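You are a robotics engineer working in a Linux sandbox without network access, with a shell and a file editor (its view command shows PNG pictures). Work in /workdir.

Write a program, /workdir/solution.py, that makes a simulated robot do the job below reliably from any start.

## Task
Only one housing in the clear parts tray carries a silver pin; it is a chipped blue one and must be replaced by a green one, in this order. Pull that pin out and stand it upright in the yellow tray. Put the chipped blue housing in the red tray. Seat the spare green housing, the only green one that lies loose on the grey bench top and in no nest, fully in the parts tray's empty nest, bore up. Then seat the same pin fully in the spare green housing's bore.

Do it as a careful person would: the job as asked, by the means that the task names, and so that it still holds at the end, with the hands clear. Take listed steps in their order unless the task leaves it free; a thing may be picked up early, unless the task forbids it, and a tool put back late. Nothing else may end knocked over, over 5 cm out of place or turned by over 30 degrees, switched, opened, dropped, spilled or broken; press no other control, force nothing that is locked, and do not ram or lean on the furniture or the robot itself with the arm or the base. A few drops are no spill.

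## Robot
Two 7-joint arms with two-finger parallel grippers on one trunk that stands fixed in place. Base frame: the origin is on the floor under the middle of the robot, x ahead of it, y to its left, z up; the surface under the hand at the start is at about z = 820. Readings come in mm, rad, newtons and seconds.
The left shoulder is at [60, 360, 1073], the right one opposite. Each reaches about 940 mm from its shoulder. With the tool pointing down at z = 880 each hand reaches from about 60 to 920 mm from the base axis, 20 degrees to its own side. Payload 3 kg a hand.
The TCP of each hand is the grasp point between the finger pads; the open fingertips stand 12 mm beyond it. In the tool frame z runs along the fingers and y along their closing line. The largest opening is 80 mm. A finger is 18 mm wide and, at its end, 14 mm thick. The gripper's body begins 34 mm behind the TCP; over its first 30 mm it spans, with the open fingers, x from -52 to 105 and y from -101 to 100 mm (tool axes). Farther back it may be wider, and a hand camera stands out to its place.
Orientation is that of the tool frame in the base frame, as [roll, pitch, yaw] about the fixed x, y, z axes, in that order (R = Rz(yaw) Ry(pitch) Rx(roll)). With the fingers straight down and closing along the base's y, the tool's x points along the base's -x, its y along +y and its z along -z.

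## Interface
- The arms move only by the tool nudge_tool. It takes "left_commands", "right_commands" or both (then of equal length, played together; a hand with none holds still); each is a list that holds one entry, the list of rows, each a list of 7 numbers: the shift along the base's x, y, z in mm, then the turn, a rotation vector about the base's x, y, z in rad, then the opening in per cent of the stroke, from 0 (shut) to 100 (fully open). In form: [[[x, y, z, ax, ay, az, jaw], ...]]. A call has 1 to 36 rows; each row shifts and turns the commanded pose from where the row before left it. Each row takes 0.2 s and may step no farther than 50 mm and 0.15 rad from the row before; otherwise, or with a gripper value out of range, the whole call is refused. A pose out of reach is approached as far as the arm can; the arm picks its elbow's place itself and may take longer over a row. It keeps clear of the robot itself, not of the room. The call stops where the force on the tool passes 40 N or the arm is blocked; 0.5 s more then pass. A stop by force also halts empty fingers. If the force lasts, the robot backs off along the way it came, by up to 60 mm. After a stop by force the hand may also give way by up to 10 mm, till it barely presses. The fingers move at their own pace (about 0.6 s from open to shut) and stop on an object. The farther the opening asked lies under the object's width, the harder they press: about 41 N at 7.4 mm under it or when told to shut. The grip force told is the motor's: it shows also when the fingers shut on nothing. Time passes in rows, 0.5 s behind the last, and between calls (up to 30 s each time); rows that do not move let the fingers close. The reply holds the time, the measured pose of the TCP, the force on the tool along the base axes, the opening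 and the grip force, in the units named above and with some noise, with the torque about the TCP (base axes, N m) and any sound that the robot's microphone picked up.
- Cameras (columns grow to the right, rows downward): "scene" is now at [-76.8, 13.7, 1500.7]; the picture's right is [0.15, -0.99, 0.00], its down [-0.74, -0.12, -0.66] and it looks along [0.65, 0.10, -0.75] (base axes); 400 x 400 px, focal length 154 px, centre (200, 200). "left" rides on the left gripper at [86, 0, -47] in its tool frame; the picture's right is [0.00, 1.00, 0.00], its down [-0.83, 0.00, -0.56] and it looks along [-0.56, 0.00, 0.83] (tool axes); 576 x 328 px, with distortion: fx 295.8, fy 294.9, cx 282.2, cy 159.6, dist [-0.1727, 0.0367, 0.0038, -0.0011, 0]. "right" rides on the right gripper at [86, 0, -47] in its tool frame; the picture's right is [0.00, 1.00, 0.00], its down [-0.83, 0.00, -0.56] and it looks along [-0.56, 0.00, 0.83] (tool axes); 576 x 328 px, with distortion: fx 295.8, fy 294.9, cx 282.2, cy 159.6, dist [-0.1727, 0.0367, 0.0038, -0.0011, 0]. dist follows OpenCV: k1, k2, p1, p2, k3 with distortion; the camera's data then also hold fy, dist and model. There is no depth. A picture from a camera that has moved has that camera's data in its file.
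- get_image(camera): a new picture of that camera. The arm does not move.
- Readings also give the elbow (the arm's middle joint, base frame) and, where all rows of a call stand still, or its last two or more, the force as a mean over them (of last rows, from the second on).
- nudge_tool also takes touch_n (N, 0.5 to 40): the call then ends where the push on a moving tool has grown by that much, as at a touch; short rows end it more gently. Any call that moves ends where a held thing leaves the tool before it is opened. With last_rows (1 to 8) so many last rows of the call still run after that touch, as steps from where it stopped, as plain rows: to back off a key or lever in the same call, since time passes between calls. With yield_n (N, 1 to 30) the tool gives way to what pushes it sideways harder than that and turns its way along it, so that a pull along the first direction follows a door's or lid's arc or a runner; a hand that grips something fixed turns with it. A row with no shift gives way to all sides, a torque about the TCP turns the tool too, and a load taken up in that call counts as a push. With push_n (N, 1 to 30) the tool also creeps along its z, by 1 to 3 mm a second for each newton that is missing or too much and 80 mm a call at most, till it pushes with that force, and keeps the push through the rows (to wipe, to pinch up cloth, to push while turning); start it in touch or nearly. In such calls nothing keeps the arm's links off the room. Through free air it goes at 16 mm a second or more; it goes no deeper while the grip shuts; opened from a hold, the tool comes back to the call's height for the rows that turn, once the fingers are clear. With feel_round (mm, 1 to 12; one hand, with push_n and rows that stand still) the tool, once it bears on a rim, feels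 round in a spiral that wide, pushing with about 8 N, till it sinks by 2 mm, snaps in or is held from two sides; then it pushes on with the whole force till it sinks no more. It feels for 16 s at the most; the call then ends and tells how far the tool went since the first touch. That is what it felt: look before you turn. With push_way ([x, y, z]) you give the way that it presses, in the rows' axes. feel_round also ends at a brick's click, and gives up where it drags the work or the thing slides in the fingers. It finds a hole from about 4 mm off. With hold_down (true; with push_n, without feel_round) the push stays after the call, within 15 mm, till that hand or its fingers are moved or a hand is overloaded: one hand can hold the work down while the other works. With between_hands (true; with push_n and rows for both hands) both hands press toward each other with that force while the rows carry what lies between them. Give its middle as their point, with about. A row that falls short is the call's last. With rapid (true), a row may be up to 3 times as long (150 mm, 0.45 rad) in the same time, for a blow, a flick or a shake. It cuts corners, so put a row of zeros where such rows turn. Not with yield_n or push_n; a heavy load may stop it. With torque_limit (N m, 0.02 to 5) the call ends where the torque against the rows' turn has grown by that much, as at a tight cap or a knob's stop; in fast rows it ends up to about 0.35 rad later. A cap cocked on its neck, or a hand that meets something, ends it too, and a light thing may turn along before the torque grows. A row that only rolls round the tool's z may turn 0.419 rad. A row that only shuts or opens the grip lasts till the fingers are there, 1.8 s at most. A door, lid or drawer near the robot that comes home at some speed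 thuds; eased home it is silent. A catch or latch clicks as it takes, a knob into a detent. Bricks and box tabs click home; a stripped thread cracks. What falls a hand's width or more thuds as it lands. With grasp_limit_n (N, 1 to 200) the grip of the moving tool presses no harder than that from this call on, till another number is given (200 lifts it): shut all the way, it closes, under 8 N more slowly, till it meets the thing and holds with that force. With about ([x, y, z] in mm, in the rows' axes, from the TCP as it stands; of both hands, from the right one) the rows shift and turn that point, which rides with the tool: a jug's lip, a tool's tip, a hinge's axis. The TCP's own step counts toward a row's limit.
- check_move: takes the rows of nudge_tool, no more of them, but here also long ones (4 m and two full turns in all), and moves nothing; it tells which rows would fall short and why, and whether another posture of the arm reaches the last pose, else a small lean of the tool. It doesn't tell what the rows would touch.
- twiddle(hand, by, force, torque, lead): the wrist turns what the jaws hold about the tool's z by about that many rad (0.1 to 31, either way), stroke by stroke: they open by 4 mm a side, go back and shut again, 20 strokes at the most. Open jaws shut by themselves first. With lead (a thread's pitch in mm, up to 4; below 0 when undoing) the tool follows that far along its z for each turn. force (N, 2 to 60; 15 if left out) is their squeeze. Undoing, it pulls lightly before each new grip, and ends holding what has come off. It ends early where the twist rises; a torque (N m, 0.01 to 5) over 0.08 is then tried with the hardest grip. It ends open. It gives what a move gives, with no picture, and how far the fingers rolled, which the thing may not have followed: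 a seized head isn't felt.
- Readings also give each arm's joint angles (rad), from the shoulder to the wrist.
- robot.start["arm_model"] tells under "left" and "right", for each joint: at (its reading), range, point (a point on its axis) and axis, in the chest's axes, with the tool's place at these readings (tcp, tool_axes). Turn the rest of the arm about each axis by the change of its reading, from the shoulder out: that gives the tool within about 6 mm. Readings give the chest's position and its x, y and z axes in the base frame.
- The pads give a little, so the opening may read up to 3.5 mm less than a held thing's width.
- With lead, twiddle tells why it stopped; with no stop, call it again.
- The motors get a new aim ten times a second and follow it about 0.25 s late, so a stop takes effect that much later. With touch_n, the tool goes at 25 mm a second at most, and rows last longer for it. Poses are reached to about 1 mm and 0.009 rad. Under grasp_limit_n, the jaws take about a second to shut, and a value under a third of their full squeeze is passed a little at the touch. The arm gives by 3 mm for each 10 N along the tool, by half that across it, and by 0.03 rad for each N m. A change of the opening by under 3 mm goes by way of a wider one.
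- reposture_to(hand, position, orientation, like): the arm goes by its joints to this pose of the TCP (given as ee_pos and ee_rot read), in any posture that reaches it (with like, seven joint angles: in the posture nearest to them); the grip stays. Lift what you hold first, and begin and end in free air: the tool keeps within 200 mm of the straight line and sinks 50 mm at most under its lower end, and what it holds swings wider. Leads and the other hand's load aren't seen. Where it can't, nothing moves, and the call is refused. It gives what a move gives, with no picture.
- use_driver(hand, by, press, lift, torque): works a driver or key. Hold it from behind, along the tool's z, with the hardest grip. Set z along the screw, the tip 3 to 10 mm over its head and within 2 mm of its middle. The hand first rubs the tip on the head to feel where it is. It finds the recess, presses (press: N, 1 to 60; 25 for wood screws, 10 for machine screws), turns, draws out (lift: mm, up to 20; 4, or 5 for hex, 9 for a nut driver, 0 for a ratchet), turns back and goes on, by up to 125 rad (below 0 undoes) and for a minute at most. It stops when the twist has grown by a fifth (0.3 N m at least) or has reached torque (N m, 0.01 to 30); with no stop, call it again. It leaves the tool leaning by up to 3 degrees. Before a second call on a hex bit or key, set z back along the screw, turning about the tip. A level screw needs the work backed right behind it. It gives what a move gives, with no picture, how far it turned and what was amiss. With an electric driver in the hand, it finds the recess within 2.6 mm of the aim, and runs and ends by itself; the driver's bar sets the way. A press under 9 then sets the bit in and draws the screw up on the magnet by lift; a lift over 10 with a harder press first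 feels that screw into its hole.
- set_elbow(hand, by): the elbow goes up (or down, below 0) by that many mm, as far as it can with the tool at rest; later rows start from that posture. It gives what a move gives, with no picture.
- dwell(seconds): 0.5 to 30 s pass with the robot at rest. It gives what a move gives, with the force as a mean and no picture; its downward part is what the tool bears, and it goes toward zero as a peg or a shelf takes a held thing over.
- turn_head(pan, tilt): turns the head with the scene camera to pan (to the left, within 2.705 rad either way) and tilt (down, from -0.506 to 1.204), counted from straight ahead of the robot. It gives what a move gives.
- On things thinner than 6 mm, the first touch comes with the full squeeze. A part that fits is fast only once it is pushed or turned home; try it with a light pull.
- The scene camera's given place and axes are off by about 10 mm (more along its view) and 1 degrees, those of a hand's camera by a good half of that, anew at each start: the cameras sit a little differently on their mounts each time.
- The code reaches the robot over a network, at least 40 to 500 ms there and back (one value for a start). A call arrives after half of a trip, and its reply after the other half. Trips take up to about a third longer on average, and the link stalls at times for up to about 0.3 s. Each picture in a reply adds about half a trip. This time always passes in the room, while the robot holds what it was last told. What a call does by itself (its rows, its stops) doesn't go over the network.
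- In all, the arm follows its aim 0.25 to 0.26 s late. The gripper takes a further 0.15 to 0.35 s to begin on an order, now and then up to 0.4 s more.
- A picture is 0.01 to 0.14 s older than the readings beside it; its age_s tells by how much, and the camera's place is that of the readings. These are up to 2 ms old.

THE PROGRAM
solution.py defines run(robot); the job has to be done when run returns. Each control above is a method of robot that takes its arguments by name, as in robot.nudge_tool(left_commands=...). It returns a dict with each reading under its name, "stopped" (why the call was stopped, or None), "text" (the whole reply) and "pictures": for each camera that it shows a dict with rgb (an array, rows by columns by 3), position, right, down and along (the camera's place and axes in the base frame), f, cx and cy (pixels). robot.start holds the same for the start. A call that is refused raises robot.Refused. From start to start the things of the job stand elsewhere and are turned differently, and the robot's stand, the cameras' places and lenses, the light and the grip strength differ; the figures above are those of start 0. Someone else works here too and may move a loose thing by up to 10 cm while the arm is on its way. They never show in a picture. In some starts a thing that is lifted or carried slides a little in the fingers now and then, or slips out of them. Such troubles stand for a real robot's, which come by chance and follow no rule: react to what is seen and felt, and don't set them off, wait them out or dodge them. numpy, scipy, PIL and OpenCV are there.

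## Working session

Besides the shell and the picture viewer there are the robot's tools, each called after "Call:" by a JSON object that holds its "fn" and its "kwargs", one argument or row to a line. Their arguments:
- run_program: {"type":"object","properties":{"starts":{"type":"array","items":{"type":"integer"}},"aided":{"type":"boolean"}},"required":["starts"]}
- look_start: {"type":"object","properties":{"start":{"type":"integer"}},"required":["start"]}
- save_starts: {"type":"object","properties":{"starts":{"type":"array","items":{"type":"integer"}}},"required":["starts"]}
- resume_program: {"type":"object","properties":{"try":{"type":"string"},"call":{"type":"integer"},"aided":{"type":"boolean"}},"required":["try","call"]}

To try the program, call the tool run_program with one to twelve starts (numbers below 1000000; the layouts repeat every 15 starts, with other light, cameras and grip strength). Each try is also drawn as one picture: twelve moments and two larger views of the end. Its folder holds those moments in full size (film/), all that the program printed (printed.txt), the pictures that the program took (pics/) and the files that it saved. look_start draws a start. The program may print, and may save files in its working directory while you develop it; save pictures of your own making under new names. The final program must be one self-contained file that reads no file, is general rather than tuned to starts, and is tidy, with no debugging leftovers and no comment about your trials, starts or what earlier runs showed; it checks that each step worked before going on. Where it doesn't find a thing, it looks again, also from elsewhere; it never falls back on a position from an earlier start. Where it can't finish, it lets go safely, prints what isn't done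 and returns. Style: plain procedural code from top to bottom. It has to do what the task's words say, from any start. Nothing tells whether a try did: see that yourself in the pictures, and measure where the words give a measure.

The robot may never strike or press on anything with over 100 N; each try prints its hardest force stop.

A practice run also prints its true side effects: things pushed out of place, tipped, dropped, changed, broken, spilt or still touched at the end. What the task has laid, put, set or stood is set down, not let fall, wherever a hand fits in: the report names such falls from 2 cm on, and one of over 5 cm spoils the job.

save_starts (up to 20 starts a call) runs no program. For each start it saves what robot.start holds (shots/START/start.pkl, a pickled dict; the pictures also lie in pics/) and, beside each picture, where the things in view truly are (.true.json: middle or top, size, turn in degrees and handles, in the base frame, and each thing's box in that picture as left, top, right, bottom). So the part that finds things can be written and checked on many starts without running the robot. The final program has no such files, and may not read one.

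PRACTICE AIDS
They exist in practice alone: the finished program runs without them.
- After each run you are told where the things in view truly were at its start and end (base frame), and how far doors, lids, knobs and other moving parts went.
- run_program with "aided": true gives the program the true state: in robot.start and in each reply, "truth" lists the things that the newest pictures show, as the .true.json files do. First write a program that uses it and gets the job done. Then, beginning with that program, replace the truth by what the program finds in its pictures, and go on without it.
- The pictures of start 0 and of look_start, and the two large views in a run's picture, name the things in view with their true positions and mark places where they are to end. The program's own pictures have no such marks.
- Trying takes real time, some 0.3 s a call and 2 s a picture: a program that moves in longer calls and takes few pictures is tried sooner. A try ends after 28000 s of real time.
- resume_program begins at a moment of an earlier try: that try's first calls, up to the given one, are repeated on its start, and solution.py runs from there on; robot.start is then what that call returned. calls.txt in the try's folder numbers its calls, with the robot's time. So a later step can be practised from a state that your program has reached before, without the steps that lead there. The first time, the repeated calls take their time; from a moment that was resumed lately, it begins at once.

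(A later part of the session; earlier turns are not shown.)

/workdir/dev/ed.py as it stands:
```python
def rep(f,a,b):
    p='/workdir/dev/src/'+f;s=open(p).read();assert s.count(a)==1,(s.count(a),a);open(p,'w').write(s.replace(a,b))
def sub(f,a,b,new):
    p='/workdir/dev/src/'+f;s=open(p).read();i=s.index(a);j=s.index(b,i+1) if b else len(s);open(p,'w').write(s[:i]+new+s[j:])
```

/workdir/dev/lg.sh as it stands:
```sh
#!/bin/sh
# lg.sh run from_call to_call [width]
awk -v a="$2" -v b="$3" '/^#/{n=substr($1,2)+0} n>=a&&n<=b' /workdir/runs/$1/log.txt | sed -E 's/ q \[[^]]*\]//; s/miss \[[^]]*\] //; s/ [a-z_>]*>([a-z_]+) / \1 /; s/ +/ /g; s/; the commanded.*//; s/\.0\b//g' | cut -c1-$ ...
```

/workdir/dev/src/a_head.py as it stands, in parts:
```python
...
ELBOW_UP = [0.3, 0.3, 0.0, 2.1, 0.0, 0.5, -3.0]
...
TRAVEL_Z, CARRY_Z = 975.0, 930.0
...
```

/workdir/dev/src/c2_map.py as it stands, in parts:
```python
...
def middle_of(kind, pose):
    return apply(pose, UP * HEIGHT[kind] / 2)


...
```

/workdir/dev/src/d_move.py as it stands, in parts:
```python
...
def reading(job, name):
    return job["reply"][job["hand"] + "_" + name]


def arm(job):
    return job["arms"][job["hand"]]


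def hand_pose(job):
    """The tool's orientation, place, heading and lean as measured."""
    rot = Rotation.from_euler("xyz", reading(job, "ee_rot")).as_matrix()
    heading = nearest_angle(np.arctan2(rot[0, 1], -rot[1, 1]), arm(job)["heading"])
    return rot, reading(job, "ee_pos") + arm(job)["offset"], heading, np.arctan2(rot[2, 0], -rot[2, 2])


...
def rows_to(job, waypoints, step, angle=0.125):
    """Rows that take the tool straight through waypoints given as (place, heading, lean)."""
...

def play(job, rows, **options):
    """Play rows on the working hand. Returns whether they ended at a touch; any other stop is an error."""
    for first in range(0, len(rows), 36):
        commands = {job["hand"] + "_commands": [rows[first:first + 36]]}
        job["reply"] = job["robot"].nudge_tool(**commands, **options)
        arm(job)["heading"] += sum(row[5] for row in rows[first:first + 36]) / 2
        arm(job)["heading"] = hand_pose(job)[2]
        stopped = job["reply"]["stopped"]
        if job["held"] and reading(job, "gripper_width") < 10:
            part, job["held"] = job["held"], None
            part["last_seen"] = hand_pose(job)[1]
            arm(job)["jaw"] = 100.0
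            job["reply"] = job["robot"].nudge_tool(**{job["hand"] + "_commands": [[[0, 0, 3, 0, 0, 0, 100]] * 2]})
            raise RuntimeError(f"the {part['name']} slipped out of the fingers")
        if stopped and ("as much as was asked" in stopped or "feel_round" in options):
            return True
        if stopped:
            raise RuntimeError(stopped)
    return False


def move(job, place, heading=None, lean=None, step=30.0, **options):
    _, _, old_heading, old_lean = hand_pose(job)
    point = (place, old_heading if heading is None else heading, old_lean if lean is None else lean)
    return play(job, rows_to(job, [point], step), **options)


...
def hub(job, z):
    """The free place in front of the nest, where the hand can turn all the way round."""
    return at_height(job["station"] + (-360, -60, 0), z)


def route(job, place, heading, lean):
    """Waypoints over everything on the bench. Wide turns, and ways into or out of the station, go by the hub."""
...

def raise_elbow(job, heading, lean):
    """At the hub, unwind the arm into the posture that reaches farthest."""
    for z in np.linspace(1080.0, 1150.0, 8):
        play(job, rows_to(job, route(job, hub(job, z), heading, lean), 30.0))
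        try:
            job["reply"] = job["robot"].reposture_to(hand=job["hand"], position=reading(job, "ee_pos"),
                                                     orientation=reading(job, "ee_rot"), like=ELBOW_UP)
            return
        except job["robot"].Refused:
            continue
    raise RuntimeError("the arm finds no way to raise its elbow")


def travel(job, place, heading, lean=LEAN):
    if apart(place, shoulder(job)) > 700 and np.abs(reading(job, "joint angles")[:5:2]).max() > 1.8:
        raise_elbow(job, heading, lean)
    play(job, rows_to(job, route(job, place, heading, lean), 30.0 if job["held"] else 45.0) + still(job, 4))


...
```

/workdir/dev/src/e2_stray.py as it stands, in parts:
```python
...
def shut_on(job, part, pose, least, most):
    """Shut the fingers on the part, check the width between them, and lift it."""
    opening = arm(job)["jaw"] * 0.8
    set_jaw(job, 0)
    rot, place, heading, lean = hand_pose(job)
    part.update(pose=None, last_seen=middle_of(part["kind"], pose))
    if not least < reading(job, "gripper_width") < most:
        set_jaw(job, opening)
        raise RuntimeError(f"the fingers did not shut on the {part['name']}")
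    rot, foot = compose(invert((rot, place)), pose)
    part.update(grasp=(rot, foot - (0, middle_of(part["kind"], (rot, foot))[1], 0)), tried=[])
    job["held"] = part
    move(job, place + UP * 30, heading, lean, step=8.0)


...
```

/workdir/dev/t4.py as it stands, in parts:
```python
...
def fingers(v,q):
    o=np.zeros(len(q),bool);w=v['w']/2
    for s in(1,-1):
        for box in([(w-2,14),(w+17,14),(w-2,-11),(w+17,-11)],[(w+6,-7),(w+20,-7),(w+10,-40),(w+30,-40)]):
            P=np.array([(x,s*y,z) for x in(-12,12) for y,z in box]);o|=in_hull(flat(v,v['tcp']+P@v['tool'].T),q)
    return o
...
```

```bash
cd /workdir/dev; PYTHONPATH=. python3 - <<'E'
from ed import *
sub('d_move.py','def raise_elbow','def travel','''def raise_elbow(job, heading, lean):
    """At the hub, unwind the arm into the posture that reaches farthest."""
    for z in TRAVEL_Z + np.arange(0, 160, 20):
        play(job, rows_to(job, route(job, hub(job, z), heading, lean), 30.0))
        job["reply"] = job["robot"].set_elbow(hand=job["hand"], by=300)
        try:
            job["reply"] = job["robot"].reposture_to(hand=job["hand"], position=reading(job, "ee_pos"),
                                                     orientation=reading(job, "ee_rot"), like=ELBOW_UP)
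        except job["robot"].Refused:
            continue
        return check_hold(job)
    raise RuntimeError("the arm finds no way to raise its elbow")


''')
sub('d_move.py','def play','def move','''def check_hold(job):
    """Raise an error if the held part has left the fingers."""
    part = job["held"]
    if part and reading(job, "gripper_width") < part["width"] - 2:
        job["reply"] = job["robot"].dwell(seconds=0.6)
        part["width"] = reading(job, "gripper_width")
        if part["width"] < 10:
            job["held"], part["last_seen"] = None, hand_pose(job)[1]
            arm(job)["jaw"] = 100.0
            play(job, [[0.0, 0.0, 3.0, 0.0, 0.0, 0.0, 100.0]] * 2)
            raise RuntimeError(f"the {part['name']} slipped out of the fingers")


def play(job, rows, **options):
    """Play rows on the working hand. Returns whether they ended at a touch; any other stop is an error."""
    for first in range(0, len(rows), 36):
        commands = {job["hand"] + "_commands": [rows[first:first + 36]]}
        job["reply"] = job["robot"].nudge_tool(**commands, **options)
        arm(job)["heading"] += sum(row[5] for row in rows[first:first + 36]) / 2
        arm(job)["heading"] = hand_pose(job)[2]
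        stopped = job["reply"]["stopped"]
        check_hold(job)
        if stopped and ("as much as was asked" in stopped or "feel_round" in options):
            return True
        if stopped:
            raise RuntimeError(stopped)
    return False


''')
rep('e2_stray.py','''    part.update(grasp=(rot, foot - (0, middle_of(part["kind"], (rot, foot))[1], 0)), tried=[])
''','''    centred = foot - (0, middle_of(part["kind"], (rot, foot))[1], 0)
    part.update(grasp=(rot, centred), width=reading(job, "gripper_width"), tried=[])
''')
E
./build.sh dev h_drop.py; grep -h "left the tool" /workdir/runs/01[0-5]*/log.txt | grep -oE " w [0-9.]+" | tr '\n' ' '
```

```text
1503 /workdir/solution.py
 w 0.0  w 0.0  w 0.2  w 0.2  w 0.0  w 0.1  w 0.0  w 0.1  w 0.0  w 0.0  w 0.1  w 0.0  w 0.1 
```

Call:
{"fn": "run_program", "kwargs": {
  "starts": [43,44,45,46,47,48],
  "aided": true
}}

```text
start 43: the program ran to its end; ended at 2524 s after 878 calls; force stops 0; side effects: none; picture: runs/019_start43/film.png
truly, at the start (base frame, mm): short aluminium pin middle [871.0, 129.0, 911.0], turned -90.0 degrees; hold tray top [590.0, 145.0, 822.0], turned -90.0 degrees; chipped bearing housing middle [871.0, 129.0, 898.0], turned -90.0 degrees; reject tray middle [590.0, -135.0, 837.0], turned -90.0 degrees; spare bearing housing middle [294.0, 43.0, 830.0], turned 138.0 degrees; middle left green nest top [871.0, 129.0, 887.0], turned -90.0 degrees; bore top [294.0, 43.0, 820.0], turned 158.0 degrees; recipe dial middle [555.0, 317.0, 880.0], turned to -45.0 degrees (shut -45.0, open 45.0); beacon switch middle [555.0, 372.0, 880.0], turned to 90.0 degrees (shut 0.0, open 90.0); inspect button middle [555.0, 262.0, 880.0], slid to -0.0 (shut 0.0, open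 4.0); camera switch middle [555.0, 425.0, 880.0], turned to 90.0 degrees (shut 0.0, open 90.0); aluminium pin middle [533.0, -249.0, 853.0], turned -90.0 degrees; aluminium pin middle [637.0, -249.0, 853.0], turned -90.0 degrees; bearing housing middle [772.0, -136.0, 898.0], turned -91.0 degrees; bearing housing middle [772.0, -218.0, 898.0], turned -90.0 degrees; aluminium pin middle [585.0, -301.0, 853.0], turned -90.0 degrees
truly, at the end (base frame, mm): short aluminium pin middle [871.0, 130.0, 911.0], turned 43.0 degrees; hold tray top [591.0, 146.0, 822.0], turned -89.0 degrees; chipped bearing housing middle [590.0, -134.0, 835.0], turned -124.0 degrees; reject tray middle [590.0, -135.0, 837.0], turned -90.0 degrees; spare bearing housing middle [871.0, 130.0, 897.0], turned 90.0 degrees; middle left green nest top [871.0, 129.0, 887.0], turned -90.0 degrees; bore top [871.0, 130.0, 887.0], turned 110.0 degrees; camera data plug middle [540.0, -483.0, 877.0], turned 90.0 degrees; camera switch middle [555.0, 425.0, 880.0], turned to 90.0 degrees (shut 0.0, open 90.0); laptop power plug middle [540.0, -397.0, 865.0], turned 90.0 degrees; beacon switch middle [555.0, 372.0, 880.0], turned to 90.0 degrees (shut 0.0, open 90.0); laptop middle [719.0, -717.0, 973.0], turned -122.0 degrees; inspect button middle [555.0, 262.0, 880.0], slid to -0.0 (shut 0.0, open 4.0); aluminium pin middle [585.0, -301.0, 853.0], turned -90.0 degrees; aluminium pin middle [533.0, -249.0, 853.0], turned -90.0 degrees; pin block middle [585.0, -275.0, 832.0], turned 0.0 degrees
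truly, parts that move: recipe dial turns from -45 (shut) to 45 (open) degrees: -45 at the start, -45 to -45 on the way, -45 at the end; beacon switch turns from 0 (shut) to 90 (open) degrees: 90 at the start, 90 to 90 on the way, 90 at the end; inspect button slides from 0 (shut) to 4 (open) mm: -0 at the start, -0 to -0 on the way, -0 at the end; camera switch turns from 0 (shut) to 90 (open) degrees: 90 at the start, 90 to 90 on the way, 90 at the end
55 standing the pin in the yellow tray: the pin slipped out of the fingers
372 putting the chipped housing in the red tray: the chipped housing slipped out of the fingers
457 seating the spare housing in the nest: the spare housing is no longer where it was
502 seating the spare housing in the nest: the spare housing slipped out of the fingers
594 seating the pin in the spare housing: the pin slipped out of the fingers
902 seating the pin in the spare housing: the pin slipped out of the fingers
1168 seating the pin in the spare housing: the fingers did not shut on the pin
1407 seating the pin in the spare housing: the pin was not found
1624 seating the pin in the spare housing: the pin was not found
1936 seating the pin in the spare housing: the fingers did not shut on the pin
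2277 seating the pin in the spare housing: the pin slipped out of the fingers
2524 The job is done.

start 44: the program ran to its end; ended at 4629 s after 1388 calls; force stops 0; side effects: none; picture: runs/019_start44/film.png
truly, at the start (base frame, mm): short aluminium pin middle [871.0, 79.0, 911.0], turned -90.0 degrees; hold tray top [590.0, 95.0, 822.0], turned -90.0 degrees; chipped bearing housing middle [871.0, 79.0, 898.0], turned -90.0 degrees; reject tray middle [590.0, -185.0, 837.0], turned -90.0 degrees; spare bearing housing middle [316.0, 27.0, 830.0], turned -139.0 degrees; middle left green nest top [871.0, 79.0, 887.0], turned -90.0 degrees; bore top [316.0, 27.0, 820.0], turned -119.0 degrees; beacon switch middle [555.0, 322.0, 880.0], turned to 90.0 degrees (shut 0.0, open 90.0); camera switch middle [555.0, 375.0, 880.0], turned to 90.0 degrees (shut 0.0, open 90.0); recipe dial middle [555.0, 267.0, 880.0], turned to -45.0 degrees (shut -45.0, open 45.0); inspect button middle [555.0, 212.0, 880.0], slid to -0.0 (shut 0.0, open 4.0); aluminium pin middle [533.0, -299.0, 853.0], turned -90.0 degrees; hold tray middle [590.0, 95.0, 837.0], turned -90.0 degrees; aluminium pin middle [585.0, -351.0, 853.0], turned -90.0 degrees; aluminium pin middle [637.0, -299.0, 853.0], turned -90.0 degrees; bearing housing middle [772.0, 79.0, 897.0], turned -91.0 degrees
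truly, at the end (base frame, mm): short aluminium pin middle [751.0, 295.0, 893.0], turned -29.0 degrees; hold tray top [590.0, 94.0, 822.0], turned -90.0 degrees; chipped bearing housing middle [590.0, -185.0, 835.0], turned -122.0 degrees; reject tray middle [590.0, -185.0, 837.0], turned -90.0 degrees; spare bearing housing middle [873.0, 77.0, 897.0], turned -90.0 degrees; middle left green nest top [871.0, 79.0, 887.0], turned -90.0 degrees; bore top [873.0, 77.0, 887.0], turned -70.0 degrees; camera data plug middle [540.0, -533.0, 877.0], turned 90.0 degrees; laptop power plug middle [540.0, -447.0, 865.0], turned 90.0 degrees; camera switch middle [555.0, 375.0, 880.0], turned to 90.0 degrees (shut 0.0, open 90.0); beacon switch middle [555.0, 322.0, 880.0], turned to 90.0 degrees (shut 0.0, open 90.0); aluminium pin middle [585.0, -351.0, 853.0], turned -90.0 degrees; aluminium pin middle [533.0, -299.0, 853.0], turned -90.0 degrees; recipe dial middle [555.0, 267.0, 880.0], turned to -45.0 degrees (shut -45.0, open 45.0); pin block middle [585.0, -325.0, 832.0], turned 0.0 degrees; laptop middle [719.0, -767.0, 973.0], turned -122.0 degrees
truly, parts that move: beacon switch turns from 0 (shut) to 90 (open) degrees: 90 at the start, 90 to 90 on the way, 90 at the end; camera switch turns from 0 (shut) to 90 (open) degrees: 90 at the start, 90 to 90 on the way, 90 at the end; recipe dial turns from -45 (shut) to 45 (open) degrees: -45 at the start, -45 to -45 on the way, -45 at the end; inspect button slides from 0 (shut) to 4 (open) mm: -0 at the start, -0 to -0 on the way, -0 at the end
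53 standing the pin in the yellow tray: the pin slipped out of the fingers
140 putting the chipped housing in the red tray: the chipped housing slipped out of the fingers
259 seating the spare housing in the nest: the spare housing slipped out of the fingers
401 seating the pin in the spare housing: the pin slipped out of the fingers
598 seating the pin in the spare housing: the pin was not found
912 seating the pin in the spare housing: the fingers did not shut on the pin
1153 seating the pin in the spare housing: the pin was not found
1356 seating the pin in the spare housing: the pin was not found
1568 seating the pin in the spare housing: the pin was not found
1804 seating the pin in the spare housing: the pin was not found
2037 seating the pin in the spare housing: the pin was not found
2257 seating the pin in the spare housing: the pin was not found
2546 seating the pin in the spare housing: the fingers did not shut on the pin
2745 seating the pin in the spare housing: the pin was not found
2973 seating the pin in the spare housing: the pin was not found
3187 seating the pin in the spare housing: the pin was not found
3416 seating the pin in the spare housing: the pin was not found
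3679 seating the pin in the spare housing: the fingers did not shut on the pin
3903 seating the pin in the spare housing: the pin was not found
3972 seating the pin in the spare housing: stopped in row 7 (left hand): the arm was blocked; the commanded pose is now the measured one
3973 seating the pin in the spare housing: stopped in row 2 (left hand): the arm was blocked; the commanded pose is now the measured one
4206 seating the pin in the spare housing: the pin was not found
4409 seating the pin in the spare housing: the pin was not found
4620 seating the pin in the spare housing: the pin was not found
4629 Not done: seating the pin in the spare housing

start 45: the program ran to its end; ended at 108 s after 34 calls; force stops 0; side effects: none; picture: runs/019_start45/film.png
truly, at the start (base frame, mm): short aluminium pin middle [871.0, 129.0, 911.0], turned -90.0 degrees; hold tray top [453.0, 167.0, 823.0], turned -88.0 degrees; chipped bearing housing middle [871.0, 129.0, 898.0], turned -90.0 degrees; reject tray middle [590.0, -135.0, 837.0], turned -90.0 degrees; spare bearing housing middle [277.0, 145.0, 830.0], turned -66.0 degrees; middle left green nest top [871.0, 129.0, 887.0], turned -90.0 degrees; bore top [277.0, 145.0, 820.0], turned -46.0 degrees; bearing housing middle [772.0, -218.0, 898.0], turned -90.0 degrees; aluminium pin middle [637.0, -249.0, 853.0], turned -90.0 degrees; bearing housing middle [772.0, -136.0, 898.0], turned -91.0 degrees; aluminium pin middle [533.0, -249.0, 853.0], turned -90.0 degrees; aluminium pin middle [585.0, -301.0, 853.0], turned -90.0 degrees; bearing housing middle [772.0, -298.0, 898.0], turned -90.0 degrees; inspect button middle [555.0, 262.0, 880.0], slid to -0.0 (shut 0.0, open 4.0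); pin block middle [585.0, -275.0, 832.0], turned 0.0 degrees; recipe dial middle [555.0, 317.0, 880.0], turned to -45.0 degrees (shut -45.0, open 45.0)
truly, at the end (base frame, mm): short aluminium pin middle [621.0, 228.0, 832.0], turned 122.0 degrees; hold tray top [453.0, 167.0, 823.0], turned -88.0 degrees; chipped bearing housing middle [871.0, 128.0, 898.0], turned -90.0 degrees; reject tray middle [590.0, -135.0, 837.0], turned -90.0 degrees; spare bearing housing middle [277.0, 145.0, 830.0], turned -66.0 degrees; middle left green nest top [871.0, 129.0, 887.0], turned -90.0 degrees; bore top [277.0, 145.0, 820.0], turned -46.0 degrees; camera data plug middle [540.0, -483.0, 877.0], turned 90.0 degrees; camera switch middle [555.0, 425.0, 880.0], turned to 90.0 degrees (shut 0.0, open 90.0); laptop power plug middle [540.0, -397.0, 865.0], turned 90.0 degrees; beacon switch middle [555.0, 372.0, 880.0], turned to 90.0 degrees (shut 0.0, open 90.0); recipe dial middle [555.0, 317.0, 880.0], turned to -45.0 degrees (shut -45.0, open 45.0); laptop middle [719.0, -717.0, 973.0], turned -122.0 degrees; inspect button middle [555.0, 262.0, 880.0], slid to -0.0 (shut 0.0, open 4.0); aluminium pin middle [585.0, -301.0, 853.0], turned -90.0 degrees; aluminium pin middle [533.0, -249.0, 853.0], turned -90.0 degrees
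truly, parts that move: inspect button slides from 0 (shut) to 4 (open) mm: -0 at the start, -0 to -0 on the way, -0 at the end; recipe dial turns from -45 (shut) to 45 (open) degrees: -45 at the start, -45 to -45 on the way, -45 at the end; beacon switch turns from 0 (shut) to 90 (open) degrees: 90 at the start, 90 to 90 on the way, 90 at the end; camera switch turns from 0 (shut) to 90 (open) degrees: 90 at the start, 90 to 90 on the way, 90 at the end
51 standing the pin in the yellow tray: the pin slipped out of the fingers
73 standing the pin in the yellow tray: the pin is out of reach
73 standing the pin in the yellow tray: the pin is out of reach
73 standing the pin in the yellow tray: the pin is out of reach
73 standing the pin in the yellow tray: the pin is out of reach
73 standing the pin in the yellow tray: the pin is out of reach
73 standing the pin in the yellow tray: the pin is out of reach
73 standing the pin in the yellow tray: the pin is out of reach
73 standing the pin in the yellow tray: the pin is out of reach
73 standing the pin in the yellow tray: the pin is out of reach
73 standing the pin in the yellow tray: the pin is out of reach
73 standing the pin in the yellow tray: the pin is out of reach
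73 standing the pin in the yellow tray: the pin is out of reach
73 standing the pin in the yellow tray: the pin is out of reach
73 standing the pin in the yellow tray: the pin is out of reach
73 standing the pin in the yellow tray: the pin is out of reach
73 standing the pin in the yellow tray: the pin is out of reach
73 standing the pin in the yellow tray: the pin is out of reach
73 standing the pin in the yellow tray: the pin is out of reach
73 standing the pin in the yellow tray: the pin is out of reach
73 standing the pin in the yellow tray: the pin is out of reach
73 standing the pin in the yellow tray: the pin is out of reach
73 standing the pin in the yellow tray: the pin is out of reach
73 standing the pin in the yellow tray: the pin is out of reach
108 Not done: standing the pin in the yellow tray; putting the chipped housing in the red tray; seating the spare housing in the nest; seating the pin in the spare housing

start 46: the program ran to its end; ended at 899 s after 268 calls; force stops 0; side effects: none; picture: runs/019_start46/film.png
truly, at the start (base frame, mm): short aluminium pin middle [871.0, 79.0, 911.0], turned -90.0 degrees; hold tray top [590.0, 95.0, 822.0], turned -90.0 degrees; chipped bearing housing middle [871.0, 79.0, 898.0], turned -90.0 degrees; reject tray middle [590.0, -185.0, 837.0], turned -90.0 degrees; spare bearing housing middle [350.0, 176.0, 830.0], turned -42.0 degrees; middle left green nest top [871.0, 79.0, 887.0], turned -90.0 degrees; bore top [350.0, 176.0, 820.0], turned -22.0 degrees; camera switch middle [555.0, 375.0, 880.0], turned to 90.0 degrees (shut 0.0, open 90.0); beacon switch middle [555.0, 322.0, 880.0], turned to 90.0 degrees (shut 0.0, open 90.0); recipe dial middle [555.0, 267.0,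 880.0], turned to -45.0 degrees (shut -45.0, open 45.0); bearing housing middle [772.0, -186.0, 898.0], turned -91.0 degrees; aluminium pin middle [533.0, -299.0, 853.0], turned -90.0 degrees; aluminium pin middle [637.0, -299.0, 853.0], turned -90.0 degrees; bearing housing middle [772.0, -81.0, 897.0], turned -90.0 degrees; pass tray middle [590.0, -45.0, 837.0], turned -90.0 degrees; inspect button middle [555.0, 212.0, 880.0], slid to -0.0 (shut 0.0, open 4.0)
truly, at the end (base frame, mm): short aluminium pin middle [761.0, 92.0, 931.0], turned -100.0 degrees; hold tray top [590.0, 95.0, 822.0], turned -90.0 degrees; chipped bearing housing middle [871.0, 79.0, 898.0], turned -90.0 degrees; reject tray middle [590.0, -185.0, 837.0], turned -90.0 degrees; spare bearing housing middle [350.0, 176.0, 830.0], turned -42.0 degrees; middle left green nest top [871.0, 79.0, 887.0], turned -90.0 degrees; bore top [350.0, 176.0, 820.0], turned -22.0 degrees; camera data plug middle [540.0, -533.0, 877.0], turned 90.0 degrees; laptop power plug middle [540.0, -447.0, 865.0], turned 90.0 degrees; camera switch middle [555.0, 375.0, 880.0], turned to 90.0 degrees (shut 0.0, open 90.0); beacon switch middle [555.0, 322.0, 880.0], turned to 90.0 degrees (shut 0.0, open 90.0); aluminium pin middle [585.0, -351.0, 853.0], turned -90.0 degrees; aluminium pin middle [533.0, -299.0, 853.0], turned -90.0 degrees; recipe dial middle [555.0, 267.0, 880.0], turned to -45.0 degrees (shut -45.0, open 45.0); pin block middle [585.0, -325.0, 832.0], turned 0.0 degrees; laptop middle [719.0, -767.0, 973.0], turned -122.0 degrees
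truly, parts that move: camera switch turns from 0 (shut) to 90 (open) degrees: 90 at the start, 90 to 90 on the way, 90 at the end; beacon switch turns from 0 (shut) to 90 (open) degrees: 90 at the start, 90 to 90 on the way, 90 at the end; recipe dial turns from -45 (shut) to 45 (open) degrees: -45 at the start, -45 to -45 on the way, -45 at the end; inspect button slides from 0 (shut) to 4 (open) mm: -0 at the start, -0 to -0 on the way, -0 at the end
48 standing the pin in the yellow tray: the pin slipped out of the fingers
336 standing the pin in the yellow tray: the fingers did not shut on the pin
599 standing the pin in the yellow tray: the pin was not found
866 standing the pin in the yellow tray: the pin is out of reach
866 standing the pin in the yellow tray: the pin is out of reach
866 standing the pin in the yellow tray: the pin is out of reach
866 standing the pin in the yellow tray: the pin is out of reach
866 standing the pin in the yellow tray: the pin is out of reach
866 standing the pin in the yellow tray: the pin is out of reach
866 standing the pin in the yellow tray: the pin is out of reach
866 standing the pin in the yellow tray: the pin is out of reach
866 standing the pin in the yellow tray: the pin is out of reach
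866 standing the pin in the yellow tray: the pin is out of reach
866 standing the pin in the yellow tray: the pin is out of reach
866 standing the pin in the yellow tray: the pin is out of reach
866 standing the pin in the yellow tray: the pin is out of reach
866 standing the pin in the yellow tray: the pin is out of reach
866 standing the pin in the yellow tray: the pin is out of reach
866 standing the pin in the yellow tray: the pin is out of reach
866 standing the pin in the yellow tray: the pin is out of reach
866 standing the pin in the yellow tray: the pin is out of reach
866 standing the pin in the yellow tray: the pin is out of reach
866 standing the pin in the yellow tray: the pin is out of reach
866 standing the pin in the yellow tray: the pin is out of reach
899 Not done: standing the pin in the yellow tray; putting the chipped housing in the red tray; seating the spare housing in the nest; seating the pin in the spare housing

start 47: the program ran to its end; ended at 4669 s after 1402 calls; force stops 0; side effects: short pin on the floor; picture: runs/019_start47/film.png
truly, at the start (base frame, mm): short aluminium pin middle [871.0, 129.0, 911.0], turned -90.0 degrees; hold tray top [590.0, 145.0, 822.0], turned -90.0 degrees; chipped bearing housing middle [871.0, 129.0, 898.0], turned -90.0 degrees; reject tray middle [590.0, -135.0, 837.0], turned -90.0 degrees; spare bearing housing middle [378.0, 95.0, 830.0], turned -67.0 degrees; middle left green nest top [871.0, 129.0, 887.0], turned -90.0 degrees; bore top [378.0, 95.0, 820.0], turned -47.0 degrees; inspect button middle [555.0, 262.0, 880.0], slid to -0.0 (shut 0.0, open 4.0); recipe dial middle [555.0, 317.0, 880.0], turned to -45.0 degrees (shut -45.0, open 45.0); beacon switch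 middle [555.0, 372.0, 880.0], turned to 90.0 degrees (shut 0.0, open 90.0); camera switch middle [555.0, 425.0, 880.0], turned to 90.0 degrees (shut 0.0, open 90.0); hold tray middle [590.0, 145.0, 837.0], turned -90.0 degrees; aluminium pin middle [533.0, -249.0, 853.0], turned -90.0 degrees; aluminium pin middle [585.0, -301.0, 853.0], turned -90.0 degrees; aluminium pin middle [637.0, -249.0, 853.0], turned -90.0 degrees; bearing housing middle [772.0, 129.0, 897.0], turned -91.0 degrees
truly, at the end (base frame, mm): short aluminium pin middle [600.0, 891.0, 13.0], turned 134.0 degrees; hold tray top [590.0, 145.0, 822.0], turned -90.0 degrees; chipped bearing housing middle [872.0, 128.0, 898.0], turned -89.0 degrees; reject tray middle [590.0, -135.0, 837.0], turned -90.0 degrees; spare bearing housing middle [378.0, 95.0, 830.0], turned -67.0 degrees; middle left green nest top [871.0, 129.0, 887.0], turned -90.0 degrees; bore top [378.0, 95.0, 820.0], turned -47.0 degrees; camera data plug middle [540.0, -483.0, 877.0], turned 90.0 degrees; camera switch middle [555.0, 425.0, 880.0], turned to 90.0 degrees (shut 0.0, open 90.0); laptop power plug middle [540.0, -397.0, 865.0], turned 90.0 degrees; beacon switch middle [555.0, 372.0, 880.0], turned to 90.0 degrees (shut 0.0, open 90.0); recipe dial middle [555.0, 317.0, 880.0], turned to -45.0 degrees (shut -45.0, open 45.0); laptop middle [719.0, -717.0, 973.0], turned -122.0 degrees; inspect button middle [555.0, 262.0, 880.0], slid to -0.0 (shut 0.0, open 4.0); aluminium pin middle [585.0, -301.0, 853.0], turned -90.0 degrees; aluminium pin middle [533.0, -249.0, 853.0], turned -90.0 degrees
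truly, parts that move: inspect button slides from 0 (shut) to 4 (open) mm: -0 at the start, -0 to -0 on the way, -0 at the end; recipe dial turns from -45 (shut) to 45 (open) degrees: -45 at the start, -45 to -45 on the way, -45 at the end; beacon switch turns from 0 (shut) to 90 (open) degrees: 90 at the start, 90 to 90 on the way, 90 at the end; camera switch turns from 0 (shut) to 90 (open) degrees: 90 at the start, 90 to 90 on the way, 90 at the end
49 standing the pin in the yellow tray: the pin slipped out of the fingers
248 standing the pin in the yellow tray: the pin was not found
442 standing the pin in the yellow tray: the pin was not found
655 standing the pin in the yellow tray: the pin was not found
832 standing the pin in the yellow tray: the pin was not found
963 standing the pin in the yellow tray: the pin was not found
1176 standing the pin in the yellow tray: the pin was not found
1376 standing the pin in the yellow tray: the pin was not found
1573 standing the pin in the yellow tray: the pin was not found
1777 standing the pin in the yellow tray: the pin was not found
1979 standing the pin in the yellow tray: the pin was not found
2212 standing the pin in the yellow tray: the pin was not found
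2406 standing the pin in the yellow tray: the pin was not found
2562 standing the pin in the yellow tray: the pin was not found
2773 standing the pin in the yellow tray: the pin was not found
3006 standing the pin in the yellow tray: the pin was not found
3211 standing the pin in the yellow tray: the fingers did not shut on the pin
3426 standing the pin in the yellow tray: the pin was not found
3640 standing the pin in the yellow tray: the pin was not found
3849 standing the pin in the yellow tray: the pin was not found
4071 standing the pin in the yellow tray: the pin was not found
4308 standing the pin in the yellow tray: the fingers did not shut on the pin
4484 standing the pin in the yellow tray: the pin was not found
4662 standing the pin in the yellow tray: the pin was not found
4668 Not done: standing the pin in the yellow tray; putting the chipped housing in the red tray; seating the spare housing in the nest; seating the pin in the spare housing

start 48: the program ran to its end; ended at 1255 s after 1618 calls; force stops 0; side effects: spare housing was dropped, not set down; short pin was dropped, not set down; picture: runs/019_start48/film.png
truly, at the start (base frame, mm): short aluminium pin middle [871.0, -71.0, 911.0], turned -90.0 degrees; hold tray top [400.0, 3.0, 822.0], turned -164.0 degrees; chipped bearing housing middle [871.0, -71.0, 898.0], turned -90.0 degrees; reject tray middle [590.0, -335.0, 837.0], turned -90.0 degrees; spare bearing housing middle [350.0, -228.0, 830.0], turned -118.0 degrees; middle left green nest top [871.0, -71.0, 887.0], turned -90.0 degrees; bore top [350.0, -228.0, 820.0], turned -98.0 degrees; recipe dial middle [555.0, 117.0, 880.0], turned to -45.0 degrees (shut -45.0, open 45.0); inspect button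 middle [555.0, 62.0, 880.0], slid to -0.0 (shut 0.0, open 4.0); beacon switch middle [555.0, 172.0, 880.0], turned to 90.0 degrees (shut 0.0, open 90.0); camera switch middle [555.0, 225.0, 880.0], turned to 90.0 degrees (shut 0.0, open 90.0); aluminium pin middle [533.0, -449.0, 853.0], turned -90.0 degrees; aluminium pin middle [585.0, -501.0, 853.0], turned -90.0 degrees; aluminium pin middle [637.0, -449.0, 853.0], turned -90.0 degrees; pin block middle [585.0, -475.0, 832.0], turned 0.0 degrees; laptop power plug middle [540.0, -597.0, 865.0], turned 90.0 degrees
truly, at the end (base frame, mm): short aluminium pin middle [323.0, -161.0, 833.0], turned -134.0 degrees; hold tray top [400.0, 5.0, 822.0], turned -164.0 degrees; chipped bearing housing middle [587.0, -335.0, 835.0], turned -22.0 degrees; reject tray middle [590.0, -335.0, 837.0], turned -90.0 degrees; spare bearing housing middle [870.0, -71.0, 897.0], turned 90.0 degrees; middle left green nest top [871.0, -71.0, 887.0], turned -90.0 degrees; bore top [870.0, -71.0, 887.0], turned 110.0 degrees; hold tray middle [400.0, 5.0, 837.0], turned -164.0 degrees; pass tray middle [589.0, -197.0, 837.0], turned -89.0 degrees; inspect button middle [555.0, 62.0, 880.0], slid to -0.0 (shut 0.0, open 4.0); recipe dial middle [555.0, 117.0, 880.0], turned to -45.0 degrees (shut -45.0, open 45.0); beacon switch middle [555.0, 172.0, 880.0], turned to 90.0 degrees (shut 0.0, open 90.0); pin block middle [585.0, -475.0, 832.0], turned 0.0 degrees; aluminium pin middle [637.0, -449.0, 853.0], turned -90.0 degrees; camera switch middle [555.0, 225.0, 880.0], turned to 90.0 degrees (shut 0.0, open 90.0); bearing housing middle [772.0, -151.0, 897.0], turned -90.0 degrees
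truly, parts that move: recipe dial turns from -45 (shut) to 45 (open) degrees: -45 at the start, -45 to -45 on the way, -45 at the end; inspect button slides from 0 (shut) to 4 (open) mm: -0 at the start, -0 to -0 on the way, -0 at the end; beacon switch turns from 0 (shut) to 90 (open) degrees: 90 at the start, 90 to 90 on the way, 90 at the end; camera switch turns from 0 (shut) to 90 (open) degrees: 90 at the start, 90 to 90 on the way, 90 at the end
56 standing the pin in the yellow tray: the pin slipped out of the fingers
138 putting the chipped housing in the red tray: the chipped housing slipped out of the fingers
262 seating the spare housing in the nest: the spare housing slipped out of the fingers
513 seating the spare housing in the nest: the spare housing could not be taken by its top
776 seating the pin in the spare housing: the pin slipped out of the fingers
1024 seating the pin in the spare housing: the pin is out of reach
1024 seating the pin in the spare housing: the pin is out of reach
1024 seating the pin in the spare housing: the pin is out of reach
1024 seating the pin in the spare housing: the pin is out of reach
1024 seating the pin in the spare housing: the pin is out of reach
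1024 seating the pin in the spare housing: the pin is out of reach
1024 seating the pin in the spare housing: the pin is out of reach
1024 seating the pin in the spare housing: the pin is out of reach
1024 seating the pin in the spare housing: the pin is out of reach
1024 seating the pin in the spare housing: the pin is out of reach
1024 seating the pin in the spare housing: the pin is out of reach
1024 seating the pin in the spare housing: the pin is out of reach
1024 seating the pin in the spare housing: the pin is out of reach
1024 seating the pin in the spare housing: the pin is out of reach
1024 seating the pin in the spare housing: the pin is out of reach
1024 seating the pin in the spare housing: the pin is out of reach
1024 seating the pin in the spare housing: the pin is out of reach
1024 seating the pin in the spare housing: the pin is out of reach
1024 seating the pin in the spare housing: the pin is out of reach
1254 Not done: seating the pin in the spare housing
```

```bash
cd /workdir/dev; cat > tr.sh <<'E'
#!/bin/sh
# tr.sh run kind(short|chipp|spare): every change of the part's true place, with events
awk -v k="$2" '/^#/{n=$1} /PRINT|DROP/{s=substr($0,1,6) substr($0,index($0,": ")+1,60); if(s!=ls)print n, s; ls=s} /PIC/{i=index($0,k"["); if(i){s=substr($0,i); match(s,/ t[0-9]+/); s=substr(s,6,RSTART+RLENGTH-6); if(s!=l && $4 !~ /look_in_hand|find_tray|look_at_nest/){w=$4; sub(/.*>/,"",w); print n, "p"$3, w, s; l=s; ls=""}}}' /workdir/runs/$1/log.txt
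E
chmod +x tr.sh; ./tr.sh 019_start48 spare | head -40; ./tr.sh 019_start48 short | head -40; grep -v "^[0-9]* seat" ../runs/019_start48/printed.txt | head
```

```text
#4 p1 look_over_bench [350, -228, 830] y-118.0 t0
#22 DROP pDROP pin
#26 PRINT  the pin slipped out of the fingers
#70 DROP bDROP blue
#74 PRINT  the chipped housing slipped out of the fingers
#126 DROP gDROP green
#131 PRINT  the spare housing slipped out of the fingers
#133 p37 look_down_on [669, -22, 830] y137.0 t180
#157 p43 look_down_on [338, -170, 830] y-43.0 t180
#178 p47 look_down_on [346, -180, 830] y-42.0 t180
#200 p51 look_down_on [352, -186, 830] y-42.0 t180
#221 p55 look_down_on [343, -184, 830] y-45.0 t180
#244 p59 look_down_on [351, -185, 830] y-49.0 t180
#255 PRINT  the spare housing could not be taken by its top
#265 p63 look_down_on [352, -186, 830] y-43.0 t180
#285 p67 look_down_on [345, -178, 830] y-41.0 t180
#306 p71 look_down_on [335, -171, 830] y-132.0 t180
#327 p75 look_down_on [331, -162, 842] y-135.0 t103
#345 p79 look_down_on [322, -157, 830] y-137.0 t0
#379 p88 let_go [870, -71, 897] y90.0 t0
#390 DROP pDROP pin
#394 PRINT  the pin slipped out of the fingers
#537 PRINT  the pin is out of reach
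#1618 PRINT  seating the pin in the spare housing
#4 p1 look_over_bench [871, -71, 911] y-90.0 t0
#22 DROP pDROP pin
#26 PRINT  the pin slipped out of the fingers
#28 p7 look_down_on [361, -12, 848] y-59.0 t0
#55 p16 let_go [398, 3, 848] y-35.0 t0
#70 DROP bDROP blue
#74 PRINT  the chipped housing slipped out of the fingers
#126 DROP gDROP green
#131 PRINT  the spare housing slipped out of the fingers
#200 p51 look_down_on [399, 3, 848] y-35.0 t0
#244 p59 look_down_on [399, 4, 848] y-35.0 t0
#255 PRINT  the spare housing could not be taken by its top
#285 p67 look_down_on [399, 4, 848] y-36.0 t0
#327 p75 look_down_on [398, 5, 848] y-36.0 t0
#345 p79 look_down_on [399, 5, 848] y-36.0 t0
#390 DROP pDROP pin
#394 PRINT  the pin slipped out of the fingers
#396 p92 look_down_on [498, -78, 833] y128.0 t90
#469 p122 look_down_on [323, -161, 833] y-134.0 t90
#537 PRINT  the pin is out of reach
#1618 PRINT  seating the pin in the spare housing
56 standing the pin in the yellow tray: the pin slipped out of the fingers
138 putting the chipped housing in the red tray: the chipped housing slipped out of the fingers
1254 Not done: seating the pin in the spare housing
```

```bash
cd /workdir/dev; ./lg.sh 019_start48 136 180 175 | sed -E 's/short\[[^t]*t[0-9]+ //; s/chipp\[[^t]*t[0-9]+ //' | grep -v "settle\|tray\|fit yellow\|fit red"; echo; ./lg.sh 019_start48 440 474 175 | sed -E 's/spare\[[^t]*t[0-9]+//; s/chipp\[[^t]*t[0-9]+ //' | grep -v "settle\|fit yellow\|fit red"
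```

```text
#136 274.8 look_down_on r 9 [607.5 -44.8 946.6] h25.6 l29 F [0.6, -0.6, 0] w 79.5 
#137 PIC 39 look_down_on spare[669, -22, 830] y137 t180
#138 277.5 look_down_on r 9 [ 647.1 -129.8 949.8] h25.6 l29.3 F [-0.2, -0.5, 0.2] w 79.5 
#139 PIC 40 look_down_on spare[669, -22, 830] y137 t180
 matches green ['0.98 [668. -21.8 830.5] t179']
#140 check_move every row is in reach
#141 288.9 take_as_it_lies r 15 [648. -7.1 892.4] h-25.8 l28.9 F [0.2, -0.4, -0.1] w 66.5 
#143 292.4 take_as_it_lies r 10 [667.4 -23.6 847.2] h-26.1 l29.1 F [0.1, 0.6, 0.4] w 66.5 
#144 294.4 set_jaw r 2 [667.3 -23.4 847.6] h-26.1 l29.1 F [0.1, -0.4, 0.1] w 47 
#145 295.8 shut_on r 4 [667.2 -24.9 877. ] h-25.8 l29.3 F [0, 0.3, 0] w 47 
#146 300.7 set_on_bench r 21 [ 324.5 -161.4 955. ] h-25.7 l-0.1 F [-0.9, 0, -0.7] w 47 
 resting_pose (array([ 324.5, -160. , 854.1]), np.float64(-3.9123487711610547), np.float64(-0.45))
#147 307.6 set_on_bench r 31 [ 327.1 -159.7 903.9] h136.3 l-0.3 F [-0.2, 0.4, 0.4] w 47 
#148 PIC 41 look_in_hand spare[330, -162, 886] y-44 t151
 fit green x1 [ 325.5 -160. 900.6] yaw -58.1 tilt 159.6 q 0.15 [ 0.6 -0.3 3.3]
 fit green x1 [ 325.6 -159.8 895.5] yaw -44.1 tilt 150 q 0.86 
 fit green x1 [ 325.6 -159.8 895.5] yaw -44 tilt 150.1 q 0.84 
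 fit green x1 [ 325.6 -159.8 895.4] yaw -44.1 tilt 150 q 0.85 
 resting_pose (array([ 324.5, -160. , 855.8]), np.float64(-3.8988108522230522), np.float64(-0.45))
#149 311.8 set_on_bench r 4 [ 324.8 -159.2 906. ] h136.3 l-25.7 F [0.1, 1.2, -0.4] w 47 
#150 PIC 42 look_in_hand spare[333, -167, 892] y-44 t125
 fit green x1 [ 326.1 -161.8 897.9] yaw -43.7 tilt 125.8 q 0.84 [0.7 0. 8.1]
 resting_pose (array([ 324.5, -160. , 855.6]), np.float64(-3.896921872275956), np.float64(-0.45))
#151 313 set_on_bench r 1 [ 326.7 -161.2 896.4] h136.8 l-25.5 F [-0.4, 0, -0.2] w 47 
#152 316.9 set_on_bench r 19 [ 326. -157.3 856.8] h136.7 l-25.6 F [0.5, 0.4, 1.6] w 47 16 (right hand): TOUCH
#153 318.3 set_jaw r 2 [ 325.8 -158.2 856.7] h136.2 l-25.6 F [-0.1, 0.9, -0.4] w 68.8 
#154 320.2 set_on_bench r 6 [ 325.2 -157.1 927.2] h136.8 l-26.1 F [0.1, -0.5, -0.3] w 68.8 
#155 328.1 look_down_on r 36 [ 433.7 -116.6 977.8] h-43.1 l29.1 F [0.8, 0.2, -0.3] w 80.2 
#156 330.3 look_down_on r 8 [322. -97.7 945.9] h-42.8 l29.1 F [-0.2, -0.8, -0.4] w 80.2 
#157 PIC 43 look_down_on spare[338, -170, 830] y-43 t180
#158 333 look_down_on r 9 [ 261.5 -160.6 947.7] h-43.1 l28.8 F [0.1, -0.1, -0.7] w 80.2 
#159 PIC 44 look_down_on spare[338, -170, 830] y-43 t180
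 matches green ['1.00 [ 337.3 -169.2 830.5] t179']
#160 check_move right hand would fall short: row 3, 4, 5, 6, 7 (row 3: the arm would meet the robot's body; short by 13 mm and 0.349 rad; another posture of the arm reaches t
#161 check_move right hand would fall short: row 3, 4, 5, 6, 7 (row 3: joint 2, 4 at its end (1 is at the shoulder); short by 6 mm and 0.122 rad; another posture of the arm r
#162 check_move every row is in reach
#163 351.1 take_as_it_lies r 15 [ 355.1 -186. 891. ] h-45.7 l-25.5 F [-0.6, 0.2, 0.3] w 56.7 
#166 355.8 take_as_it_lies r 11 [ 338.4 -172.2 840.5] h-45.2 l-25.8 F [1, -0.6, -0.2] w 56.7 
#167 357.7 set_jaw r 2 [ 338.5 -172.2 840.6] h-45.2 l-25.8 F [0.1, 0.6, -0.5] w 47 
#168 359.2 shut_on r 4 [ 337.4 -171.6 869. ] h-45.2 l-26 F [0.4, -0.4, -0.3] w 47 
 resting_pose (array([ 324.5, -160. , 851.5]), np.float64(-0.7364651264871567), np.float64(0.8900000000000012))
#169 360.9 set_on_bench r 5 [ 325.6 -161.4 905.9] h-42.5 l0.3 F [-0.1, -0.7, -0.4] w 47 
#170 PIC 45 look_in_hand spare[328, -164, 896] y-42 t154
 fit green x1 [ 324.5 -159.4 905.5] yaw 137.2 tilt 155.3 q 0.98 [-1.1 -0.1 0.4]
 resting_pose (array([ 324.5, -160. , 850.3]), np.float64(-0.743146227337995), np.float64(0.9100000000000013))
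#171 363.5 set_on_bench r 8 [ 323.9 -161.2 901.7] h-42.4 l52.2 F [-0.3, 0.1, 0.2] w 47 
#172 PIC 46 look_in_hand spare[331, -168, 898] y-39 t102
 fit green x1 [ 323.4 -159.9 900.1] yaw 139.1 tilt 103.5 q 0.92 [-1. -0.1 0.4]
 resting_pose (array([ 324.5, -160. , 850.4]), np.float64(-0.7465950225357796), np.float64(0.9100000000000013))
#173 364.8 set_on_bench r 1 [ 325. -159.8 893.5] h-43 l52.1 F [0, 0, -0.6] w 47 
#174 368.7 set_on_bench r 20 [ 325.6 -162.1 851.4] h-42.1 l52 F [0.4, -0.2, 2.7] w 47 16 (right hand): TOUCH
#175 370.1 set_jaw r 2 [ 325.6 -162.1 851.5] h-42.1 l52 F [-0.4, -0.7, -0.5] w 69.2 
#176 372 set_on_bench r 6 [ 323.8 -162.3 921.9] h-43 l52 F [0.5, -0.4, -0.8] w 69.2 
#177 374.8 look_down_on r 11 [324.9 -95.6 944.5] h-43.1 l29.2 F [-0.5, -0.5, 1.7] w 80.1 
#178 PIC 47 look_down_on spare[346, -180, 830] y-42 t180
#179 377.5 look_down_on r 9 [ 260.9 -166. 947.5] h-43.5 l28.8 F [-0.3, 0.9, 0.1] w 80.1 
#180 PIC 48 look_down_on spare[346, -180, 830] y-42 t180
 matches green ['1.00 [ 344.6 -178.5 830.1] t179']

#440 PIC 114 look_down_on short[498, -78, 833] y128 t90 
#441 936.1 look_down_on r 7 [ 801.6 -219.4 1016.8] h-35.1 l29.1 F [0.9, -0.2, 0.3] w 79.8 
#442 PIC 115 look_down_on short[498, -78, 833] y128 t90 
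 matches pin []
#443 949.4 look_down_on r 17 [ 414.2 -272.1 1024.3] h-75.1 l29.1 F [-0.4, 0.3, 0.4] w 79.8 
#444 PIC 116 look_down_on short[498, -78, 833] y128 t90 
#445 951.7 look_down_on r 7 [ 299.1 -306. 1020.5] h-74.9 l28.9 F [-1, 0.1, 1.4] w 79.8 
#446 PIC 117 look_down_on short[498, -78, 833] y128 t90 
 matches pin ['0.19 [ 560.7 -334.7 844.9] t2', '0.17 [ 213.7 -225.6 838.4] t90', '0.11 [ 564.5 -334.2 835.3] t97']
#447 967.4 look_down_on r 36 [ 513.9 -128.6 1020.2] h29.6 l28.4 F [-0.7, 0.1, -0.2] w 79.8 
#448 968.4 look_down_on r 2 [ 513.9 -128.4 1019.7] h29.5 l28.4 F [-0.3, -0.3, 0.6] w 79.8 
#449 PIC 118 look_down_on short[498, -78, 833] y128 t90 
#450 969.5 look_down_on r 10 [ 499.7 -99.4 1019.8] h32.8 l28.1 F [-0.1, 0.1, -0.3] w 79.8 
#451 PIC 119 look_down_on short[498, -78, 833] y128 t90 
 matches pin ['0.43 [499.5 -81.8 833. ] t93', '0.24 [558.4 23.6 837.2] t107', '0.20 [487.7 -66.7 835.8] t92']
#452 check_move every row is in reach
#453 986 take_as_it_lies r 19 [496.9 -71.8 892.6] h-51.6 l9.7 F [-0.9, -0.6, -0.9] w 57.9 
#456 990.5 take_as_it_lies r 10 [498. -80. 837.9] h-51.5 l9.8 F [0.3, -0.7, -0.3] w 57.9 
#457 992.5 set_jaw r 2 [497.9 -80. 838. ] h-51.5 l9.7 F [-0.3, -0.5, -0.4] w 47.3 
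#458 993.9 shut_on r 4 [496.9 -79.8 866.7] h-51.5 l9.7 F [0.8, 0.7, -1.4] w 47.3 
#459 997.6 set_on_bench r 15 [ 328.5 -162.9 968.7] h-51.5 l0.1 F [-0.1, 0.5, -0.7] w 47.3 
 resting_pose (array([ 324.4, -160. , 840.3]), np.float64(0.8196405428727322), np.float64(0.010000000000000397))
#460 1001.7 set_on_bench r 18 [ 326.4 -160.8 906.3] h33.1 l-0.3 F [0, 0.7, -0.6] w 47.3 
#461 PIC 120 look_in_hand short[324, -162, 901] y-148 t90 
 fit pin x1 [ 309.5 -141.5 900.7] yaw -148.2 tilt 90.1 q 0.97 [ -2.6 -23.8 5.5]
 resting_pose (array([ 324.4, -160. , 838.3]), np.float64(0.8344871888585486), np.float64(-0.00999999999999962))
#462 1003 set_on_bench r 3 [ 327.2 -159.5 904.8] h34.1 l-0.3 F [0.9, 0.1, -1.1] w 47.3 
#463 PIC 121 look_in_hand short[325, -161, 900] y-147 t90 
 fit pin x1 [ 310.1 -140.8 899.1] yaw -147.6 tilt 90.2 q 1.00 [ -2.6 -23.8 5.5]
 resting_pose (array([ 324.4, -160. , 838.4]), np.float64(0.8368184908152232), np.float64(-0.00999999999999962))
#464 1004.2 set_on_bench r 2 [ 327.9 -159.6 902.5] h35 l-0.6 F [0.2, 0.3, -0.2] w 47.3 
#465 1009.7 set_on_bench r 27 [ 325.8 -158.3 837.6] h45.9 l-0.7 F [-0.5, 0.6, 1] w 47.3 24 (right hand): TOUCH
#466 1011.1 set_jaw r 2 [ 325.8 -158.3 837.6] h45.9 l-0.7 F [0.7, 0.7, 0] w 69.8 
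#467 1012.2 set_on_bench r 6 [ 326.6 -157.5 855.3] h46.3 l-0.7 F [-0.1, -0.8, 0] w 69.8 
#468 1013.6 look_down_on r 22 [ 326.8 -156.4 857.1] h46.3 l-1.1 F [0.8, -1, 0.4] w 79.6 
#469 PIC 122 look_down_on short[323, -161, 833] y-134 t90 
#470 1014.7 look_down_on r 22 [ 327.7 -155.7 859.8] h46.3 l-1.1 F [0.9, 0.4, 0.6] w 79.6 
#471 PIC 123 look_down_on short[323, -161, 833] y-134 t90 
 matches pin ['0.29 [ 324.1 -157.5 831.9] t91', '0.24 [ 320.8 -162.2 831.8] t91', '0.15 [ 334.3 -144.8 835. ] t94']
#472 1021.3 look_down_on r 36 [ 328.7 -155.8 861.7] h46.3 l-1.1 F [0.4, 0.2, 0.1] w 79.6 
#473 1022.1 look_down_on r 1 [ 328.8 -155.8 861.6] h46.3 l-1.1 F [-0.1, -0.6, -0.4] w 79.6 
#474 PIC 124 look_down_on short[323, -161, 833] y-134 t90 
```

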